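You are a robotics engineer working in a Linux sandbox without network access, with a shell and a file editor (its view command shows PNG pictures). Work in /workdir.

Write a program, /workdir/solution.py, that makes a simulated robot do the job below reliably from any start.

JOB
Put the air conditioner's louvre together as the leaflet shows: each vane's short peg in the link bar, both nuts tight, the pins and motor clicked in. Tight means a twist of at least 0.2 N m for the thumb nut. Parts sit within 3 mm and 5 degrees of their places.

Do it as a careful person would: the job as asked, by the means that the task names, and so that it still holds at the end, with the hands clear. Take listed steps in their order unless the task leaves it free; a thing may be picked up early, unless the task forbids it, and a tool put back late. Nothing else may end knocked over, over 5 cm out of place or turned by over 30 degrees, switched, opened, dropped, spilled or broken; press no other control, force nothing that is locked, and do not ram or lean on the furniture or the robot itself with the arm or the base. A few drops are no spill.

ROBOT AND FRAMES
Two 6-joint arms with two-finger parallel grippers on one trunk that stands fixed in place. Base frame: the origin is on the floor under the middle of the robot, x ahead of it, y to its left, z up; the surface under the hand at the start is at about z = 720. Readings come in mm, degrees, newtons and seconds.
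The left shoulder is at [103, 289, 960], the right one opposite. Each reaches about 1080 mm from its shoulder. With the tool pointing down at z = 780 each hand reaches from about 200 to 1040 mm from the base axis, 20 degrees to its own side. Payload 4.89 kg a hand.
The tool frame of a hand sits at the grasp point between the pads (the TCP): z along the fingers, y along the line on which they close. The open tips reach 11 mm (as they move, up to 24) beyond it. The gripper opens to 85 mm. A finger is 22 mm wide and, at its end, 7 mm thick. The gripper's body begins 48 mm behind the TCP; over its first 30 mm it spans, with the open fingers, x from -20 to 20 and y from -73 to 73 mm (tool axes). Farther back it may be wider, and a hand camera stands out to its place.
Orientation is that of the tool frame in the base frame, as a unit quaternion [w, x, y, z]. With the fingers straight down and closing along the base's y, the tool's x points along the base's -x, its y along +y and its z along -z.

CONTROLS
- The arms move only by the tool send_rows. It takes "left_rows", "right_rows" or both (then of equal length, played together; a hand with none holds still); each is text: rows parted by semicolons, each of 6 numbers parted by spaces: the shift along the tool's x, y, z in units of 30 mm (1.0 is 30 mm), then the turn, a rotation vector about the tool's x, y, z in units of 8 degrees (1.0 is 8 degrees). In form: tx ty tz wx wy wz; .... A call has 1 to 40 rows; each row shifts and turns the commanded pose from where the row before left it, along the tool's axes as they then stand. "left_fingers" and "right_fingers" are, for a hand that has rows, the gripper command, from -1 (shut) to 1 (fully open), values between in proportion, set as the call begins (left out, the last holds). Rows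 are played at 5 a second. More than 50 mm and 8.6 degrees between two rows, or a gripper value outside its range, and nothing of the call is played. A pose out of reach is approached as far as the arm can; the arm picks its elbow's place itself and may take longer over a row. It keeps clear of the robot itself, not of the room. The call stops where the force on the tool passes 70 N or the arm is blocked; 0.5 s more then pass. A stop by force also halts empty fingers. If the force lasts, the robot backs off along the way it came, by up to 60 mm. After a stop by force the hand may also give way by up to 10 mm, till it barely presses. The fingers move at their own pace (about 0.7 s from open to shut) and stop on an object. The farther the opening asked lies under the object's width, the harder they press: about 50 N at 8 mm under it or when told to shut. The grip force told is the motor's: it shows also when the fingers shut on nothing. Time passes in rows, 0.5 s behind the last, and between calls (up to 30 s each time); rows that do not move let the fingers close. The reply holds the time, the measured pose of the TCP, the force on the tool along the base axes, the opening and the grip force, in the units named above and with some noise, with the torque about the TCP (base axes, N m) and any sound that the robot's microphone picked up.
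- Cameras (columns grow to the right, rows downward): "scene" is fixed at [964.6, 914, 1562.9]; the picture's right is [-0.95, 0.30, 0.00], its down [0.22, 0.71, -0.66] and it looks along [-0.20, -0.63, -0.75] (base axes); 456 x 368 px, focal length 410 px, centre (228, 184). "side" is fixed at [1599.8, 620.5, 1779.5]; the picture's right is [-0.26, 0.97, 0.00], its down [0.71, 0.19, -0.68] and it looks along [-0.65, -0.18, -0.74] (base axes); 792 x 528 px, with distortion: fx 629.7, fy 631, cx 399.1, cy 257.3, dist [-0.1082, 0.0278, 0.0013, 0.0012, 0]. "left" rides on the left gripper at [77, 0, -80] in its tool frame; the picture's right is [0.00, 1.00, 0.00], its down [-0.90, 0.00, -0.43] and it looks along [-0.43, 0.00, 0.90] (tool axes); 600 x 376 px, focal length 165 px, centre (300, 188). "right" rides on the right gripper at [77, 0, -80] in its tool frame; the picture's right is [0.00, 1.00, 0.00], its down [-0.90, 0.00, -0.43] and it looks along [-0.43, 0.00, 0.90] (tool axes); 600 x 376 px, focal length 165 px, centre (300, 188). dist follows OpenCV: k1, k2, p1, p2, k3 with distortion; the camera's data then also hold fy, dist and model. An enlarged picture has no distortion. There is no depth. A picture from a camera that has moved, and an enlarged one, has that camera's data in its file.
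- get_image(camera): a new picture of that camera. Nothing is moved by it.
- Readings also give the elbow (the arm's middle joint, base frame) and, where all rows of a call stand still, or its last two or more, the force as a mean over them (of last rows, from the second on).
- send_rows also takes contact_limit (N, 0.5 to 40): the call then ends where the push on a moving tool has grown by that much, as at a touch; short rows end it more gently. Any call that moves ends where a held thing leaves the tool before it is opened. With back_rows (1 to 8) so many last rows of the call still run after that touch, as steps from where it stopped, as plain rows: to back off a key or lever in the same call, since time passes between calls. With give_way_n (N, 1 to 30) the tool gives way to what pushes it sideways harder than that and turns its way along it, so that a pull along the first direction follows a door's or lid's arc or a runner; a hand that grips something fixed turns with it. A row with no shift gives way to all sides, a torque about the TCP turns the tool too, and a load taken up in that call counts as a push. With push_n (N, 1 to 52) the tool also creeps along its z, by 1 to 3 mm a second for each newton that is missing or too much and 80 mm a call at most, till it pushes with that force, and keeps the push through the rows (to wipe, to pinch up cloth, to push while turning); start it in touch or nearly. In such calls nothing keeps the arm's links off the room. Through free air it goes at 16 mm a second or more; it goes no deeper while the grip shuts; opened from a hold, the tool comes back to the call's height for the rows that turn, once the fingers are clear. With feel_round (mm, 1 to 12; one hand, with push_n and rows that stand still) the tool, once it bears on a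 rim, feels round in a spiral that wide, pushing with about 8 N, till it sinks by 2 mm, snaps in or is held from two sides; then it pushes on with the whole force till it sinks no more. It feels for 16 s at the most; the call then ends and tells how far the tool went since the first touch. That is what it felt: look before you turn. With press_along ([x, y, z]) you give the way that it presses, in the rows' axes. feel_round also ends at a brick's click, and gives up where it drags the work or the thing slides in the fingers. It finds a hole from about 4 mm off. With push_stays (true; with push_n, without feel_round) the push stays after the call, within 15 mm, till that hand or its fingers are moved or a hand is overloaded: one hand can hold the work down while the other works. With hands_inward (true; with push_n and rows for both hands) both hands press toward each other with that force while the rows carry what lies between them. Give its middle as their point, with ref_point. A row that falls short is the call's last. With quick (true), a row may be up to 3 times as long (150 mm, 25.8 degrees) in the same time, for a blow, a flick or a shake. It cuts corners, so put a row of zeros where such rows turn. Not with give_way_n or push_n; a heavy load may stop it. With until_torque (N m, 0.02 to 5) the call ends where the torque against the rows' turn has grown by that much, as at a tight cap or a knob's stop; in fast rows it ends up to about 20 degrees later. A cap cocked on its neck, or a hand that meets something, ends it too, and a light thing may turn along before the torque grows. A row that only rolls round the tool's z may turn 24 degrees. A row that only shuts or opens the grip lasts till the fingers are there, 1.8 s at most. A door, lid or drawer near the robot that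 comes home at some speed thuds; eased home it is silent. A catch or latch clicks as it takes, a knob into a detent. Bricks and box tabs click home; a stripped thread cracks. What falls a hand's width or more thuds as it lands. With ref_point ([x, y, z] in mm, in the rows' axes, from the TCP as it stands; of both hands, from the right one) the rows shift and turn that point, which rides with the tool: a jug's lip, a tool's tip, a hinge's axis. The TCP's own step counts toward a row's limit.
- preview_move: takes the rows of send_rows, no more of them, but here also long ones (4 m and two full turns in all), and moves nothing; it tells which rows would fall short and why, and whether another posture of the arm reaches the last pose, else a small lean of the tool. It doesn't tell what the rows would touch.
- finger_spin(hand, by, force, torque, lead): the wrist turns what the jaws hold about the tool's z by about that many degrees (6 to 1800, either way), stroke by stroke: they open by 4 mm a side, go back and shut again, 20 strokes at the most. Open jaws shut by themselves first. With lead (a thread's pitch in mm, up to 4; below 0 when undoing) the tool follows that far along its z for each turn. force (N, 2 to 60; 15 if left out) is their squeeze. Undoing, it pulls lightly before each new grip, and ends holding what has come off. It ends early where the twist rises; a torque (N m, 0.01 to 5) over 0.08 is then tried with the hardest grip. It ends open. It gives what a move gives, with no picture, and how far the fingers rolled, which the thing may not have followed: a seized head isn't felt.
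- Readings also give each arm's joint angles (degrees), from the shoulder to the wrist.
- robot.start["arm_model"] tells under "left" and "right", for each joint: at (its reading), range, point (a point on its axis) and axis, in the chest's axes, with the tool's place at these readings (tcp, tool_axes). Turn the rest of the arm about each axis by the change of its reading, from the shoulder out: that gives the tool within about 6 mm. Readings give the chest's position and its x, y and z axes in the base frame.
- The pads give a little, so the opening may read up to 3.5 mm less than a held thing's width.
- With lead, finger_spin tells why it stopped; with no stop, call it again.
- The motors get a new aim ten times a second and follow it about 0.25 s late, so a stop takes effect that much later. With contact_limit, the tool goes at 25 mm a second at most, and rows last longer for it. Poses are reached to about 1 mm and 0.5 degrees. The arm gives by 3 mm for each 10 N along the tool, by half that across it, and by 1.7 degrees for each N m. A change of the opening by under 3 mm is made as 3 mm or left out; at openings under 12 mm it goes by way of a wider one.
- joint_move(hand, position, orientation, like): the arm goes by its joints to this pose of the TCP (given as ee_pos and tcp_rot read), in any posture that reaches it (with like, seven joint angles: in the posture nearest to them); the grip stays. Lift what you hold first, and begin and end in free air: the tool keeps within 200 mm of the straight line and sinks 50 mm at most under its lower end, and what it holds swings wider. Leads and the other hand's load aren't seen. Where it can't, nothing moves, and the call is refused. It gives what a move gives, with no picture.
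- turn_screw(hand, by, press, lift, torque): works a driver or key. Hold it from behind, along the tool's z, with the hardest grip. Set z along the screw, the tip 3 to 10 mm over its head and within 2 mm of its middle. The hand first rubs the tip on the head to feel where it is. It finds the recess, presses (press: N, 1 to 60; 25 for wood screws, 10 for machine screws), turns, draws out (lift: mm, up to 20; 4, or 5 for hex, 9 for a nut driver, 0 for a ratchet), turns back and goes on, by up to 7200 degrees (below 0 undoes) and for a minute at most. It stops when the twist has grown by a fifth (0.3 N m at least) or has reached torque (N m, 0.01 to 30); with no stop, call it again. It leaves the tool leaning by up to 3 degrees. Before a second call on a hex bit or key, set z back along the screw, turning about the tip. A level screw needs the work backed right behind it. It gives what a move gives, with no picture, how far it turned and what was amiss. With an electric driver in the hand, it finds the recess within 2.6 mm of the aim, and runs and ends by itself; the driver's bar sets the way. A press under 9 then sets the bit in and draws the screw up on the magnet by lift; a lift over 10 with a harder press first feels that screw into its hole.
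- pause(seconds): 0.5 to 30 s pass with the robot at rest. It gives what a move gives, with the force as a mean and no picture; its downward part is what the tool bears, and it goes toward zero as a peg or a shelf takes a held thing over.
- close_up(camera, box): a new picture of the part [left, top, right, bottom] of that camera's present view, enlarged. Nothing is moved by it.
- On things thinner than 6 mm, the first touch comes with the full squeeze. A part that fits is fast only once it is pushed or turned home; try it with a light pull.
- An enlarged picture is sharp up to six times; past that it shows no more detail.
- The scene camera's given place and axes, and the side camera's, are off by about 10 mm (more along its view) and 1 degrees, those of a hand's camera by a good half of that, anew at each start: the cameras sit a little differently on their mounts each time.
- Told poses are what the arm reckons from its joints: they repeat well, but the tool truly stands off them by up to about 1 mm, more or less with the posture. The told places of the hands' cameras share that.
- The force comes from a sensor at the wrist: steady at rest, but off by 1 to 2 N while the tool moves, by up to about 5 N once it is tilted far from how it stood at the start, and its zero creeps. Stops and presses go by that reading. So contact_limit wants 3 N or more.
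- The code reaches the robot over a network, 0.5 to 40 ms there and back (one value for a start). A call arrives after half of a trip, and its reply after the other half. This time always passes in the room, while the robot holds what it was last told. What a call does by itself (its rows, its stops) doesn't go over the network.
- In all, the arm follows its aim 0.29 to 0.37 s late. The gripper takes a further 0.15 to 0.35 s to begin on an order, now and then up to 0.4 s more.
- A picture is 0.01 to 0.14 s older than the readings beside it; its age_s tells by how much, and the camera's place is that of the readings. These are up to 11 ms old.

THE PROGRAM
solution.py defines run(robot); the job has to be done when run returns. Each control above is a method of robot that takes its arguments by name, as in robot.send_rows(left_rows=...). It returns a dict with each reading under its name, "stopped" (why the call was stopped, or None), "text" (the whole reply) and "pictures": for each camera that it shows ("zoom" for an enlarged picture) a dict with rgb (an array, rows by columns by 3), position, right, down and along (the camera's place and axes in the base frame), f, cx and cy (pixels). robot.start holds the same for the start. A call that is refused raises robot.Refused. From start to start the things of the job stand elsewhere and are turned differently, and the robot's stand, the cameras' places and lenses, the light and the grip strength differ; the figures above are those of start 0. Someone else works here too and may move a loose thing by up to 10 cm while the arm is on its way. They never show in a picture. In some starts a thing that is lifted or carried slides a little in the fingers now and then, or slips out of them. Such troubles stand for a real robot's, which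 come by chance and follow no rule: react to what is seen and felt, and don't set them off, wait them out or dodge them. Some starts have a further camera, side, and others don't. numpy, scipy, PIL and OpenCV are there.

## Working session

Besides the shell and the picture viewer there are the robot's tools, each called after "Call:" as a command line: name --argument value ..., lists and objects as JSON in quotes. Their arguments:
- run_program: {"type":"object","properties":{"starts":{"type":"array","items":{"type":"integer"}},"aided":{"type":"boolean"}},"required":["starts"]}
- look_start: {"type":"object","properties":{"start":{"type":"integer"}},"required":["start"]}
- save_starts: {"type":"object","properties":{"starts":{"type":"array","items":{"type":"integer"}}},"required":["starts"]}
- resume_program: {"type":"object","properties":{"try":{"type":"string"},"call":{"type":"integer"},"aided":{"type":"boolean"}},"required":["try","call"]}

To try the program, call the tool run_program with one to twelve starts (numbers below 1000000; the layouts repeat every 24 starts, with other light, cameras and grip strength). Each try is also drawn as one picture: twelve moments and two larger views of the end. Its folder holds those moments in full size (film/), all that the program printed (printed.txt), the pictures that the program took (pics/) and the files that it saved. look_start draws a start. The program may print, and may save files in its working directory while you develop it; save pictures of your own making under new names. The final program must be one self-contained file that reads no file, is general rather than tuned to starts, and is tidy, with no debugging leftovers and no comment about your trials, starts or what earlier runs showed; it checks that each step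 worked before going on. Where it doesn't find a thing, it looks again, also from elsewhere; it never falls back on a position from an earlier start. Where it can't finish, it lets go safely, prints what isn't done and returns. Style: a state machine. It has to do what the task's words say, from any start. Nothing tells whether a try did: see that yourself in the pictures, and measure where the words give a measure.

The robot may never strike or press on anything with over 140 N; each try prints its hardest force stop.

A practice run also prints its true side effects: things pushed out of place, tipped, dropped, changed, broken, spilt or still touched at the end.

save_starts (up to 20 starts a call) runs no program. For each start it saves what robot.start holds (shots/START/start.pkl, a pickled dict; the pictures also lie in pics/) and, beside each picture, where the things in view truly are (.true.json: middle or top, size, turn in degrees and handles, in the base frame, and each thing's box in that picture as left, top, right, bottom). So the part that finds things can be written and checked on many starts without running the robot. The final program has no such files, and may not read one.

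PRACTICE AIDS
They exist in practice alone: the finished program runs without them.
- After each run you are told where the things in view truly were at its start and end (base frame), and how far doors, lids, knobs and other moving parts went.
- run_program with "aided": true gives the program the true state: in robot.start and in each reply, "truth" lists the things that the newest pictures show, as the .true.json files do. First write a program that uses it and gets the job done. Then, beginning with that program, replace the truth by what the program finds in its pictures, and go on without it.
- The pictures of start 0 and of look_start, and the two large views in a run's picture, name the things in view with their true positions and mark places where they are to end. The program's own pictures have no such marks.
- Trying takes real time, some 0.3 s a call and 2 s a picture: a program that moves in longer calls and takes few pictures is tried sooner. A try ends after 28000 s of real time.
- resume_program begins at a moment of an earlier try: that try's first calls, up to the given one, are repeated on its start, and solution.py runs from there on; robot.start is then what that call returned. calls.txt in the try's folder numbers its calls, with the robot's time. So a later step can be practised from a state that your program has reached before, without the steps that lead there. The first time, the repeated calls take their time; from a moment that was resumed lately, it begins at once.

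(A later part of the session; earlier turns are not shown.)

View /workdir/v/a.png

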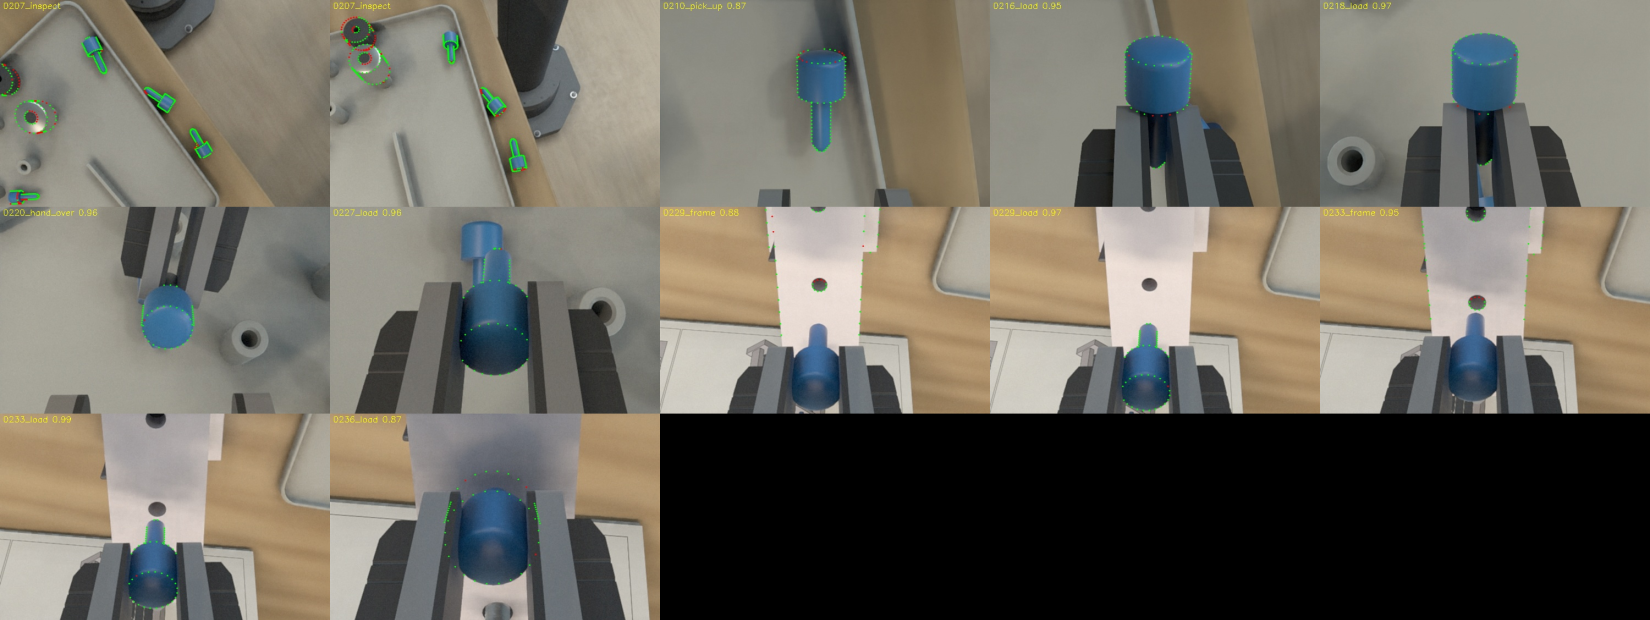

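```bash
cd /workdir && ls && wc -l src/* && cat build.sh && cat dev/x.py && cat src/00_header.py src/10_geometry.py src/20_shape.py
```

```text
build.sh
dev
f.py
l.sh
m.py
montage.py
pics
runs
shots
solution.py
src
src_old1
start0
v
    23 src/00_header.py
    92 src/10_geometry.py
   173 src/20_shape.py
   196 src/25_models.py
   156 src/30_view.py
   157 src/35_search.py
   253 src/40_arm.py
   147 src/45_grasps.py
    27 src/50_planning.py
   171 src/55_cell.py
   245 src/60_plans.py
   288 src/65_skills.py
   182 src/70_job.py
  2110 total
#!/bin/bash
cd /workdir; cat src/*.py "$@" > solution.py; python3 -c "import ast;ast.parse(open('solution.py').read())"
RESUME='017_start36/states/203.pkl'
LEAFLET[:]=[LEAFLET[0],LEAFLET[1],LEAFLET[2],*[LEAFLET[2]]*5,LEAFLET[8],LEAFLET[10],LEAFLET[10],LEAFLET[11],LEAFLET[12],LEAFLET[17],LEAFLET[9],*LEAFLET[13:17]]
STOP=lambda j,name: j.cell.steps_done>=15 or j.troubles>5
"""Puts the air conditioner's louvre together as its leaflet shows.

Every part is found and measured by fitting its edge model to pictures of the hand cameras.
A part that lies on its side is passed from hand to hand until the fitting hand holds it upright.
Lengths are in mm, angles in degrees and forces in N unless a name says otherwise.
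"""

import functools
import itertools

import cv2
import numpy as np
from scipy.spatial.transform import Rotation

TABLE = 720.0                           # height of the table top
FAINT_EDGE, CLEAR_EDGE = 0.008, 0.04    # relative change of brightness over a pixel
DIRECTIONS = 12                         # edge directions told apart in a coarse search
ROW_SHIFT, ROW_TURN = 45.0, 8.0         # the longest row that is sent
TOUCH = 4.0                             # the push that counts as a touch


class Setback(Exception):
    """A step did not work as planned, so the robot has to look again."""


# ---------------------------------------------------------------- geometry

EX, EY, EZ = np.eye(3)


def unit(v):
    v = np.asarray(v, float)
    return v / np.maximum(np.linalg.norm(v, axis=-1, keepdims=True), 1e-12)


def turn(axis, degrees):
    return Rotation.from_rotvec(unit(axis) * np.radians(degrees)).as_matrix()


def heading(degrees):
    return np.array([np.cos(np.radians(degrees)), np.sin(np.radians(degrees)), 0.0])


def bearing(v):
    return float(np.degrees(np.arctan2(v[1], v[0])))


def angle_between(a, b):
    return float(np.degrees(np.arccos(np.clip(unit(a) @ unit(b), -1, 1))))


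def axes_from(z, y):
    """The rotation whose z axis is z and whose y axis is as near to y as can be."""
    z = unit(z)
    x = np.cross(y, z)
    if np.linalg.norm(x) < 1e-6:
        x = np.cross(np.roll(z, 1) + EX, z)
    x = unit(x)
    return np.column_stack([x, np.cross(z, x), z])


def evenly(rows, most):
    return rows[np.linspace(0, len(rows) - 1, min(len(rows), most)).astype(int)]


def grid(*steps):
    return np.array(list(itertools.product(*steps)), float)


class Pose:
    """A rigid transform: position p in mm and rotation matrix R."""

    def __init__(self, p=(0, 0, 0), R=None):
        self.p = np.array(p, float)
        self.R = np.eye(3) if R is None else np.array(R, float)

    x = property(lambda self: self.R[:, 0])
    y = property(lambda self: self.R[:, 1])
    z = property(lambda self: self.R[:, 2])

    def __matmul__(self, other):
        return Pose(self(other.p), self.R @ other.R)

    def __call__(self, points):
        return np.asarray(points, float) @ self.R.T + self.p

    def local(self, points):
        return (np.asarray(points, float) - self.p) @ self.R

    def inverse(self):
        return Pose(-self.p @ self.R, self.R.T)

    def shifted(self, by):
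        return Pose(self.p + by, self.R)

    def nudged(self, twist):
        """Shifted and turned along its own axes (mm, radians)."""
        return self @ Pose(twist[:3], Rotation.from_rotvec(twist[3:]).as_matrix())

    def twist_to(self, other):
        step = self.inverse() @ other
        return np.r_[step.p, Rotation.from_matrix(step.R).as_rotvec()]

    def gap_to(self, other):
        """Distance in mm and angle in degrees."""
        twist = self.twist_to(other)
        return np.linalg.norm(twist[:3]), np.degrees(np.linalg.norm(twist[3:]))

    def toward(self, other, share):
        return self.nudged(self.twist_to(other) * share)


def pointing_down(position, camera_bearing):
    """A tool pose with the fingers straight down and the camera toward that bearing."""
    return Pose(position, axes_from(-EZ, heading(camera_bearing - 90)))


# ---------------------------------------------------------------- shapes

def spread(a, b, step):
    """Shares from 0 to 1 that sample the way from a to b about every step."""
    count = max(1, int(round(np.linalg.norm(np.subtract(b, a)) / step)))
    return (np.arange(count) + 0.5) / count


class Shape:
    """A rigid thing as edges that a camera can see and as solids that hide and obstruct.

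    An edge sample has a place, a direction, the normals of its two faces and a shade:
    the direction toward its darker side where that is known, else zero."""

    def __init__(self, grain=6.0):
        self.grain = grain                  # the least spacing of the balls that fill it
        self.edges = np.zeros((0, 5, 3))
        self.rounds = np.zeros((0, 6))      # centre x, y, z, radius, slope, side
        self.boxes = np.zeros((0, 2, 3))    # middle, half size
        self.rods = np.zeros((0, 5))        # middle x, y, z, radius, half length

    def add_edges(self, *columns):
        columns = np.broadcast_arrays(*(np.asarray(c, float) for c in columns))
        self.edges = np.concatenate([self.edges, np.stack(columns, 1)])

    def line(self, a, b, face, other_face, step, shade=(0, 0, 0)):
        a, b = np.array(a, float), np.array(b, float)
        places = a + np.outer(spread(a, b, step), b - a)
        self.add_edges(places, unit(b - a), face, other_face, shade)

    def ring(self, centre, radius, up, count=24, hole=False):
        """The rim of a flat face that looks along up * z, or of a hole in that face."""
        angles = (np.arange(count) + 0.5) * 2 * np.pi / count
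        out = np.column_stack([np.cos(angles), np.sin(angles), 0 * angles])
        self.add_edges(np.add(centre, radius * out), np.cross(EZ, out), up * EZ,
                       up * EZ if hole else out, -out * hole)

    def solid(self, low, high):
        low, high = np.array(low, float), np.array(high, float)
        self.boxes = np.concatenate([self.boxes, [[(low + high) / 2, (high - low) / 2]]])

    def block(self, low, high, step, bottom=True, solid=True):
        if solid:
            self.solid(low, high)
        ends = np.array([low, high], float)
        for along in range(3):
            i, j = (along + 1) % 3, (along + 2) % 3
            for side_i, side_j in itertools.product((0, 1), repeat=2):
                a, b = ends.copy()
                a[i] = b[i] = ends[side_i, i]
                a[j] = b[j] = ends[side_j, j]
                if bottom or b[2] > ends[0, 2]:
                    self.line(a, b, np.eye(3)[i] * (2 * side_i - 1), np.eye(3)[j] * (2 * side_j - 1), step)

    def lathe(self, profile, step, at=(0, 0), solid=True):
        """A turned surface round the z axis through at; the profile is pairs of z and radius."""
        for (z0, r0), (z1, r1) in zip(profile, profile[1:]):
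            for share, side in itertools.product(spread([z0, r0], [z1, r1], step), (-1, 1)):
                row = [*at, z0 + share * (z1 - z0), r0 + share * (r1 - r0), (r1 - r0) / (z1 - z0), side]
                self.rounds = np.vstack([self.rounds, row])
            if solid:
                self.rods = np.vstack([self.rods, [*at, (z0 + z1) / 2, min(r0, r1), abs(z1 - z0) / 2]])

    def include(self, other, at, outlined=True):
        """Takes in another shape, shifted by at: its solids, and its edges too if it is outlined."""
        def shifted(rows):
            rows = rows.copy()
            rows.reshape(len(rows), np.prod(rows.shape[1:]))[:, :3] += at
            return rows

        for name in ("boxes", "rods", "edges", "rounds")[:4 if outlined else 2]:
            setattr(self, name, np.concatenate([getattr(self, name), shifted(getattr(other, name))]))

    def outline(self, eye):
        """Places, directions and shades of all samples, and which of them face the eye."""
        places, directions, face, other_face, shades = self.edges.transpose(1, 0, 2)
        sight = unit(eye - places)
        facing = np.maximum((sight * face).sum(1), (sight * other_face).sum(1)) > 0.08
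        centres, (radii, slopes, sides) = self.rounds[:, :3], self.rounds[:, 3:].T
        to_eye = eye - centres
        cosine = (radii + slopes * to_eye[:, 2]) / np.maximum(np.hypot(to_eye[:, 0], to_eye[:, 1]), 1e-6)
        angles = np.arctan2(to_eye[:, 1], to_eye[:, 0]) + sides * np.arccos(np.clip(cosine, -1, 1))
        out = np.column_stack([np.cos(angles), np.sin(angles), 0 * angles])
        return (np.vstack([places, centres + radii[:, None] * out]),
                np.vstack([directions, unit(EZ + slopes[:, None] * out)]),
                np.vstack([shades, 0 * out]),
                np.r_[facing, np.abs(cosine) < 0.95])

    def visible_outline(self, eye):
        """The samples that the eye sees: places, the directions across them, and their shades (-1, 0, 1)."""
        places, directions, shades, seen = self.outline(eye)
        across = np.cross(directions, unit(places - eye))
        seen &= np.linalg.norm(across, axis=1) > 0.15
        seen[seen] = ~self.hides(eye, places[seen], -0.25)
        across = unit(across[seen])
        return places[seen], across, np.sign((across * shades[seen]).sum(1))

    def hides(self, eye, points, swell):
        """Which points lie behind the solids, when these are grown by swell mm."""
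        rays = points - eye
        housing = 35 / np.linalg.norm(rays, axis=1, keepdims=True)      # the camera's own housing hides nothing
        rays = np.where(np.abs(rays) < 1e-9, 1e-9, rays)[:, None]
        middle, half = self.boxes[:, 0] - eye, np.maximum(self.boxes[:, 1] + swell, 0)
        a, b = (middle - half) / rays, (middle + half) / rays
        enter, leave = np.minimum(a, b).max(2), np.maximum(a, b).min(2)
        hidden = (np.maximum(enter, housing) < np.minimum(leave, 1)).any(1)
        middle, radii, half = self.rods[:, :3] - eye, self.rods[:, 3] + swell, self.rods[:, 4] + swell
        a, b = (middle[:, 2] - half) / rays[..., 2], (middle[:, 2] + half) / rays[..., 2]
        flat = (rays[..., :2] ** 2).sum(2)
        nearest = (rays[..., :2] * middle[:, :2]).sum(2) / flat
        chord = np.sqrt(np.maximum(nearest ** 2 - ((middle[:, :2] ** 2).sum(1) - radii ** 2) / flat, 0))
        enter = np.maximum(np.minimum(a, b), nearest - chord)
        leave = np.minimum(np.maximum(a, b), nearest + chord)
        return hidden | (np.maximum(enter, housing) < np.minimum(leave, 1)).any(1)

    def distance(self, points):
        """Signed distance from each point to the nearest solid."""
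        points = points[:, None]
        in_box = np.abs(points - self.boxes[:, 0]) - self.boxes[:, 1]
        to_rod = points - self.rods[:, :3]
        in_rod = np.stack([np.hypot(to_rod[..., 0], to_rod[..., 1]), np.abs(to_rod[..., 2])], 2) - self.rods[:, 3:]
        each = [np.linalg.norm(np.maximum(d, 0), axis=2) + np.minimum(d.max(2), 0) for d in (in_box, in_rod)]
        return np.hstack(each).min(1)

    def balls(self):
        """Balls that fill the solids: rows of centre and radius."""
        solids = [(*box, np.inf) for box in self.boxes] + [(rod[:3], rod[[3, 3, 4]], rod[3]) for rod in self.rods]
        balls = []
        for middle, half, rim in solids:
            radius = half.min()
            counts = np.ceil((half - radius) / max(0.8 * radius, self.grain) - 0.05).astype(int)
            offsets = grid(*(np.linspace(-h, h, n + 1) if n else [0] for h, n in zip(half - radius, counts)))
            offsets[:, :2] *= np.minimum(1, (rim - radius) / (np.hypot(*offsets[:, :2].T) + 1e-9))[:, None]
            balls += [[*(middle + offset), radius] for offset in offsets]
        return np.array(balls)

    def bounds(self):
        """Centre and radius of a ball round the whole shape."""
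        centres, radii = self.balls[:, :3], self.balls[:, 3]
        centre = (centres.min(0) + centres.max(0)) / 2
        return centre, (np.linalg.norm(centres - centre, axis=1) + 1.8 * radii).max()


def placed(balls, pose):
    return np.column_stack([pose(balls[:, :3]), balls[:, 3]])


def gap_between(balls, others):
    distances = np.linalg.norm(balls[:, None, :3] - others[:, :3], axis=2)
    return (distances - balls[:, 3:] - others[:, 3]).min()


def gaps_to_shapes(balls, shapes, enough=50.0):
    """For each ball its least gap to the pairs of shape and pose, counted up to enough."""
    gaps = np.full(len(balls), float(enough))
    for shape, pose in shapes:
        centre, radius = shape.bounds
        near = np.linalg.norm(balls[:, :3] - pose(centre), axis=1) - balls[:, 3] - radius < gaps
        if near.any():
            gaps[near] = np.minimum(gaps[near], shape.distance(pose.local(balls[near, :3])) - balls[near, 3])
    return gaps


def gap_to_shapes(balls, shapes, enough=50.0):
    return gaps_to_shapes(balls, shapes, enough).min()


def height_over_table(balls):
    return (balls[:, 2] - balls[:, 3]).min() - TABLE
```

```bash
cd /workdir && cat src/25_models.py src/30_view.py
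```

```text
# ---------------------------------------------------------------- the parts

HOLES = 34.0 * np.arange(-3, 4)     # along the frame, from left to right as seen from its front
STUDS = (-137.0, 137.0)
BASE_HEIGHT, POST_HEIGHT, STUD_TOP, RAIL_THICKNESS = 24.0, 124.0, 146.0, 10.0
CHANNEL, CHANNEL_DEPTH, POST_WIDTH = 18.0, 8.0, 34.8
BLADE = (-14.6, 24.1)               # the vane's edges, from its axis toward the short peg
SHANK = 19.0
TRAY_LENGTH, TRAY_WIDTH = 330.0, 249.0


def frame_shape():
    """Origin in the middle hole of the base; y points to the channel at the back."""
    frame = Shape(grain=12)
    base = np.array([[-150, -42, -BASE_HEIGHT], [150, 42, 0]])
    frame.block(*base, 10, bottom=False, solid=False)
    for end, axis, wall in ((1, 0, -116), (0, 0, 116), (1, 1, CHANNEL - 7), (0, 1, CHANNEL + 7), (1, 2, -CHANNEL_DEPTH)):
        piece = base.copy()
        piece[end, axis] = wall
        frame.solid(*piece)
    for x in HOLES:
        frame.ring([x, 0, 0], 3.65, 1, 12, hole=True)
    for side in (-1, 1):
        y, x = CHANNEL + 7 * side, STUDS[1] * side
        frame.line([-116, y, 0], [116, y, 0], EZ, EZ, 8, -side * EY)
        frame.line([116 * side, CHANNEL - 7, 0], [116 * side, CHANNEL + 7, 0], EZ, EZ, 2.5, -side * EX)
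        frame.block([x - 8.8, -POST_WIDTH / 2, 0], [x + 8.8, POST_WIDTH / 2, POST_HEIGHT - 0.5], 8, bottom=False)
        frame.lathe([(POST_HEIGHT, 2.95), (STUD_TOP - 1, 2.95)], 2, (x, 0))
        frame.ring([x, 0, STUD_TOP], 2.0, 1, 8)
    return frame


def link_shape():
    """Origin in the middle hole of the top face."""
    link = Shape()
    link.block([-113, -6, -6], [113, 6, 0], 4)
    for x in HOLES:
        link.ring([x, 0, 0], 3.3, 1, 12, hole=True)
    for x in (-17, 17):
        link.block([x - 3.8, -5.8, 0], [x + 3.8, 5.8, 17.5], 3, bottom=False)
    return link


def rail_shape():
    """Origin under the middle hole."""
    rail = Shape(grain=10)
    rail.block([-148, -17, 0], [148, 17, RAIL_THICKNESS], 6)
    for x in (*HOLES, *STUDS):
        rail.ring([x, 0, RAIL_THICKNESS], 3.4 if x in STUDS else 2.8, 1, 12, hole=True)
    return rail


def vane_shape():
    """Origin under the lower hub; y points to the short peg."""
    vane = Shape(grain=10)
    vane.lathe([(-16, 2.0), (-13.7, 3.4), (0, 3.4)], 1.5)
    vane.lathe([(0, 7.45), (4.1, 7.45)], 1.5)
    vane.lathe([(4.1, 7.45), (11.7, 3.2)], 2.5)
    vane.lathe([(103.2, 3.6), (109.3, 7.45)], 2.5)
    vane.lathe([(109.3, 7.45), (122, 7.45)], 1.5)
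    vane.lathe([(-7, 1.1), (-4.9, 2.45), (1.8, 2.45)], 1.2, (0, CHANNEL))
    vane.ring([0, 0, -16], 2.0, -1, 6)
    vane.ring([0, 0, 0], 7.45, -1, 16)
    vane.ring([0, 0, 122], 7.45, 1, 20)
    vane.solid([-0.3, BLADE[0], 1.8], [0.3, BLADE[1], 111])
    vane.solid([-1.8, BLADE[0] + 7, 4], [1.8, BLADE[1] - 7, 109])
    for y in BLADE:
        vane.line([0, y, 1.8], [0, y, 111], EX, -EX, 5)
        vane.line([0, y, 111], [0, 8 * np.sign(y), 111], EX, -EX, 1.5)
    vane.line([0, BLADE[0], 1.8], [0, -8, 1.8], EX, -EX, 1.5)
    vane.line([0, 8, 1.8], [0, 15, 1.8], EX, -EX, 1.5)
    return vane


def pin_shape(radius, height, disc=0):
    """A pin, or the motor with the dark disc on its back. Origin under the head."""
    pin = Shape(grain=3)
    pin.lathe([(-SHANK, 1.2), (2.5 - SHANK, 2.9), (0, 2.9)], 1.2)
    pin.lathe([(0, radius), (height, radius)], 1.2)
    pin.ring([0, 0, -SHANK], 1.2, -1, 6)
    pin.ring([0, 0, 0], radius, -1)
    pin.ring([0, 0, height - 0.2], radius - 0.4, 1)
    if disc:
        pin.ring([0, 0, height], disc, 1, 16, hole=True)
    return pin


def nut_shape():
    """Origin under the boss."""
    nut = Shape(grain=3)
    nut.lathe([(0, 7.9), (8, 7.9)], 1.2)
    nut.lathe([(8, 13.7), (20, 13.7)], 1.2)
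    for z, radius, up in ((0, 7.9, -1), (8, 13.4, -1), (20, 13.4, 1)):
        nut.ring([0, 0, z], radius, up, 32)
    nut.ring([0, 0, 0], 3.3, -1, 10, hole=True)
    nut.ring([0, 0, 20], 3.3, 1, 10, hole=True)
    return nut


def tray_shape(sockets, radius, height, rests=()):
    """Origin on the table under the middle."""
    tray, half = Shape(grain=20), np.array([TRAY_LENGTH, TRAY_WIDTH, 0]) / 2
    tray.solid(-half, half + 4 * EZ)
    for side, (across, along) in itertools.product((-1, 1), ((EX, EY), (EY, EX))):
        middle, run = half * across * side, half * along
        ends = np.array([middle - run, middle + run - 3 * side * across + 10 * EZ])
        tray.solid(ends.min(0), ends.max(0))
        for inset in (0, 3):
            top = middle + 10 * EZ - inset * side * across
            tray.line(top - run + 20 * along, top + run - 20 * along, EZ, EZ, 20)
    for x, y in sockets:
        tray.lathe([(4, radius), (height, radius)], 10, (x, y))
        tray.ring([x, y, height], radius, 1, 8)
        tray.ring([x, y, height], radius * 0.46, 1, 8, hole=True)
    for x in rests:
        tray.block([x - 2, 2, 4], [x + 2, 116, 16], 30, bottom=False)
    return tray


def rod_shape(low, high, radius):
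    rod = Shape()
    rod.lathe([(low, radius), (high, radius)], 5)
    return rod


class Way:
    """A way for a thing to lie: its rotation, and the turn about the vertical after which it looks alike.

    The paint, a range of warmth (red against blue) and one of brightness, covers the patch or else all of it."""

    def __init__(self, rotation, period, paint, patch=None):
        self.rotation, self.period, self.paint, self.patch = rotation, period, paint, patch


class Kind:
    """What things of one kind have in common.

    The wobble lists the rolls, pitches and yaws by which a thing may be off one of its ways to lie."""

    def __init__(self, name, shape, ways, wobble, count=1, loose=True):
        self.name, self.shape, self.ways, self.count, self.loose = name, shape, ways, count, loose
        self.wobble = grid(*wobble)


class Thing:
    """A thing on the table, and how well the pictures bore its pose out."""

    def __init__(self, kind, pose, support=1.0):
        self.kind, self.pose, self.support = kind, pose, support

    middle = property(lambda self: self.pose(self.kind.shape.bounds[0]))
    body = property(lambda self: (self.kind.shape, self.pose))


def tilted(tilts, paint, patch=None):
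    return [Way(turn(EY, tilt), 360 if tilt % 180 else 1, paint, patch) for tilt in tilts]


BLUE, ORANGE, GOLD = ((-1, -0.17), (0, 255)), ((0.42, 1), (0, 255)), ((0.36, 1), (0, 255))
WHITE, GREY = ((-0.15, 0.15), (125, 255)), ((-0.15, 0.16), (0, 255))
SLATE, BLACK = ((-0.16, 0.13), (0, 105)), ((-0.16, 0.13), (0, 66))

YAWING = ([0], [0], np.arange(-2, 2.1, 0.8))
ROCKING, PITCHING = ([0], (-4, 0, 4), (-1, 1)), ([0], (-15, 0, 15), [0])

PARTS_TRAY = Kind("parts tray", tray_shape([*grid((-24, 31, 86), (-33.5, -86.3)), (-74, -58.4)], 7.45, 24, (-74.5, 74.5)),
                  [Way(np.eye(3), 360, GREY)], YAWING, loose=False)
VANE_TRAY = Kind("vane tray", tray_shape([*grid([56.3], (-82, -27.3, 27.3, 82)), *grid([-43.3], (-54.7, 0, 54.7))], 8.7, 21),
                 [Way(np.eye(3), 360, GREY)], YAWING, loose=False)
LINK = Kind("link bar", link_shape(), [Way(np.eye(3), 180, ORANGE), Way(turn(EX, 90), 360, ORANGE)], ROCKING)
VANE = Kind("vane", vane_shape(), tilted((90, -90), SLATE), ((-15, 0, 15), (-8, 0, 8), [0]), 7)
RAIL = Kind("top rail", rail_shape(), [Way(np.eye(3), 180, WHITE)], ROCKING)
NUT = Kind("thumb nut", nut_shape(), tilted((0, 45, 90, 135, 180), BLACK), PITCHING, 2)
PIN = Kind("pin", pin_shape(7.0, 12.0), tilted((0, 60, 90, 120, 180), BLUE), PITCHING, 6)
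MOTOR = Kind("motor", pin_shape(14.0, 19.0, 5.5), tilted((0,), BLACK, rod_shape(17, 19, 5.5))
             + tilted((60, 90, 120, 180), GOLD, rod_shape(-SHANK, 0, 3)), PITCHING)
PARTS, ROUND = (LINK, VANE, RAIL, NUT, PIN, MOTOR), (NUT, PIN, MOTOR)

RAIL_TOP = POST_HEIGHT + RAIL_THICKNESS
LEAFLET = [(LINK, Pose([0, CHANNEL, -2])),          # the parts in their order, and their places in the frame
           *((VANE, Pose([x, 0, 0])) for x in HOLES),
           (RAIL, Pose([0, 0, POST_HEIGHT])),
           *((NUT, Pose([x, 0, RAIL_TOP])) for x in STUDS),
           *((PIN, Pose([x, 0, RAIL_TOP])) for x in HOLES if x),
           (MOTOR, Pose([0, 0, RAIL_TOP]))]


@functools.lru_cache(None)
def frame_after(steps):
    """The frame with the parts of so many steps in it. The link and the vanes have play, so their edges are left out."""
    shape = frame_shape()
    for kind, place in LEAFLET[:steps]:
        shape.include(kind.shape, place.p, outlined=kind not in (LINK, VANE))
    return Kind("frame", shape, [Way(np.eye(3), 360, WHITE, frame_shape())], YAWING, loose=False)


# ---------------------------------------------------------------- pictures and edge fitting

class View:
    """A picture with its pinhole camera; the camera's axes are right, down and along."""

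    def __init__(self, picture, camera, tool=None, screens=()):
        self.rgb = picture["rgb"]
        self.camera, self.tool = camera, tool
        self.f = picture["f"]
        self.centre = np.array([picture["cx"], picture["cy"]]) - 0.5
        self.screens = list(screens)        # (shape, pose) of what may stand in the way
        self.smooth = cv2.GaussianBlur(np.float32(self.rgb), (0, 0), 0.7)
        self.valid = np.pad(np.ones(np.subtract(self.rgb.shape[:2], 8), bool), 4)
        self.maps = {}

    def project(self, points):
        seen = self.camera.local(points)
        return self.centre + self.f * seen[..., :2] / np.maximum(seen[..., 2:], 1e-3)

    def rays(self, pixels):
        flat = (np.asarray(pixels, float) - self.centre) / self.f
        return np.concatenate([flat, np.ones_like(flat[..., :1])], -1) @ self.camera.R.T

    def on_level(self, pixels, z):
        rays = self.rays(pixels)
        return self.camera.p + rays * (z - self.camera.p[2]) / np.minimum(rays[..., 2:], -1e-3)

    def shows(self, points, owner=(None, None)):
        """Which points are in the picture and not screened; the body that owns them does not count as a screen."""
        pixels = self.project(points)
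        seen = np.all((pixels > 3) & (pixels < np.subtract(self.rgb.shape[1::-1], 4)), axis=1)
        rays = unit(points - self.camera.p)
        for shape, pose in self.screens:
            centre, radius = shape.bounds
            centre = pose(centre) - self.camera.p
            behind = seen & (centre @ centre - np.maximum(rays @ centre, 0) ** 2 < radius ** 2)
            if behind.any() and not (shape is owner[0] and np.linalg.norm(pose.p - owner[1].p) < 15):
                seen[behind] = ~shape.hides(pose.local(self.camera.p), pose.local(points[behind]), 0.6)
        return seen

    def outline(self, shape, pose):
        """The shape's visible outline as far as this picture shows it, in the base frame."""
        places, across, shades = shape.visible_outline(pose.local(self.camera.p))
        seen = self.shows(pose(places), (shape, pose))
        return pose(places[seen]), across[seen] @ pose.R.T, shades[seen]

    def contrast_across(self, places, across, shades, reach):
        """Edge strength on a line across each sample, a pixel a step, and the mm that a step stands for."""
        pixels = self.project(places)
        normals = unit((across @ self.camera.R)[:, :2])
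        per_pixel = 1 / ((self.project(places + across * 0.01) - pixels) * normals).sum(1) * 0.01
        half = int(np.clip(np.ceil(reach / np.median(per_pixel)), 2, 60))
        line = pixels[:, None] + np.arange(-half - 2, half + 3)[:, None] * normals[:, None]
        along = normals[:, None, ::-1] * [1, -1]
        colours = sum(cv2.remap(self.smooth, (line + side * along).astype(np.float32), None, cv2.INTER_LINEAR,
                                borderMode=cv2.BORDER_REPLICATE) for side in (-1.2, 0, 1.2)) / 3
        slopes = (colours[:, 2:] - colours[:, :-2]) / 2
        strength = np.sqrt((slopes ** 2).mean(2)) / (colours.mean((1, 2))[:, None] + 25)
        strength[shades[:, None] * slopes.sum(2) > 0] = 0
        return strength, per_pixel

    def match(self, shape, pose, reach):
        """For each visible sample the edge that it most likely belongs to, within reach mm.

        Rows hold the place, the direction across, the offset along it in mm, the mm a pixel
        and how clear the edge is (0 to 1)."""
        places, across, shades = self.outline(shape, pose)
        if len(places) == 0:
            return np.zeros((0, 9))
        strength, per_pixel = self.contrast_across(places, across, shades, reach)
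        before, peak, after = strength[:, :-2], strength[:, 1:-1], strength[:, 2:]
        half = peak.shape[1] // 2
        steps = np.arange(-half, half + 1)
        appeal = np.sqrt(peak) * ((peak >= before) & (peak > after)) * np.exp(-(steps / half) ** 2)
        rows, best = np.arange(len(places)), appeal.argmax(1)
        before, peak, after = before[rows, best], peak[rows, best], after[rows, best]
        fraction = np.clip((after - before) / np.maximum(4 * peak - 2 * (before + after), 1e-9), -0.5, 0.5)
        clear = np.clip((peak - FAINT_EDGE) / (CLEAR_EDGE - FAINT_EDGE), 0, 1) * (appeal[rows, best] > 0)
        return np.column_stack([places, across, (steps[best] + fraction) * per_pixel, per_pixel, clear])

    def edge_maps(self, tolerance):
        """For each of the directions, how clear an edge across it is within tolerance pixels (0 to 255)."""
        if tolerance in self.maps:
            return self.maps[tolerance]
        du, dv = (cv2.Sobel(self.smooth, cv2.CV_32F, *order, scale=1 / 8) for order in ((1, 0), (0, 1)))
        light = (cv2.blur(self.smooth.mean(2), (7, 7)) + 25) ** 2
        uu, uv, vv = ((a * b).mean(2) / light for a, b in ((du, du), (du, dv), (dv, dv)))
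        disc = cv2.getStructuringElement(cv2.MORPH_ELLIPSE, (2 * tolerance + 1,) * 2)
        maps = []
        for angle in np.arange(DIRECTIONS) * 2 * np.pi / DIRECTIONS:
            excess = (uu - vv) * np.float32(np.cos(angle)) + 2 * uv * np.float32(np.sin(angle)) - 0.6 * (uu + vv)
            clear = np.clip((np.sqrt(np.maximum(excess / 0.4, 0)) - FAINT_EDGE) / CLEAR_EDGE, 0, 1) * self.valid
            maps.append(cv2.blur(cv2.dilate(np.uint8(255 * clear), disc), (tolerance + 1 | 1,) * 2))
        return self.maps.setdefault(tolerance, np.array(maps))

    def layers(self, across):
        """Which of the edge maps belongs to each of these directions."""
        normals = across @ self.camera.R
        return np.round(np.arctan2(normals[:, 1], normals[:, 0]) / np.pi * DIRECTIONS).astype(int) % DIRECTIONS

    def sample(self, maps, layers, places, shifts):
        """The mean of the maps at the places, for each shift of them."""
        seen = (self.camera.local(places) + (shifts @ self.camera.R)[:, None]).astype(np.float32)
        u, v = (np.clip(self.centre[i] + 0.5 + self.f * seen[..., i] / seen[..., 2], 0, maps.shape[2 - i] - 1)
                .astype(np.int32) for i in (0, 1))
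        return maps[layers, v, u].mean(1) / 255

    def agreement(self, shape, pose, shifts, tolerance):
        """How well the shape's edges lie on the picture's (0 to 1), for each shift of the pose."""
        places, across, _ = self.outline(shape, pose)
        if len(places) < 12:
            return np.zeros(len(shifts))
        return self.sample(self.edge_maps(tolerance), self.layers(evenly(across, 90)), evenly(places, 90), shifts)


def twist_slopes(matches, pose):
    """How far each matched sample moves across its edge for a twist of the pose."""
    places, across = pose.local(matches[:, :3]), matches[:, 3:6] @ pose.R
    return np.hstack([across, np.cross(places, across)])


def robust_step(slopes, matches, reach, pull, stiffness):
    """Least squares that disregards stray matches and is drawn toward pull; gives step and information."""
    offsets, per_pixel, clear = matches[:, 6:].T
    step = np.zeros(slopes.shape[1])
    for tolerance in (1.0, 0.6, 0.4, 0.3):
        scale = np.maximum(reach * tolerance, per_pixel * 0.8)
        weights = clear / (1 + ((offsets - slopes @ step) / scale) ** 2) ** 2 / (per_pixel ** 2 + 0.04)
        information = slopes.T @ (slopes * weights[:, None]) + stiffness
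        step = np.linalg.solve(information, slopes.T @ (weights * offsets) + stiffness @ pull)
    return step, information


def support(matches, tolerance=0.35):
    """The share of the samples that have an edge right where they are."""
    if len(matches) < 12:
        return 0.0
    offsets, per_pixel, clear = matches[:, 6:].T
    return float(np.mean(np.sqrt(clear) * (np.abs(offsets) < tolerance + 0.8 * per_pixel)))


def fit(shape, start, views, reaches, slack, anchor=None):
    """The pose near start at which the shape's edges lie on those of the views, and its support.

    The slack tells how far start may be off: mm along and degrees about its own axes, or those of the anchor."""
    link = (anchor or start).inverse() @ start
    transfer = np.block([[link.R, np.cross(link.p, link.R.T).T], [np.zeros((3, 3)), link.R]])
    stiffness = transfer.T @ np.diag(1 / np.r_[slack[:3], np.radians(slack[3:])] ** 2) @ transfer
    pose = start
    for reach in reaches:
        matches = np.vstack([view.match(shape, pose, reach) for view in views])
        step, _ = robust_step(twist_slopes(matches, pose), matches, reach, pose.twist_to(start), stiffness)
        pose = pose.nudged(step)
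    return pose, support(np.vstack([view.match(shape, pose, 0.5) for view in views]))
```

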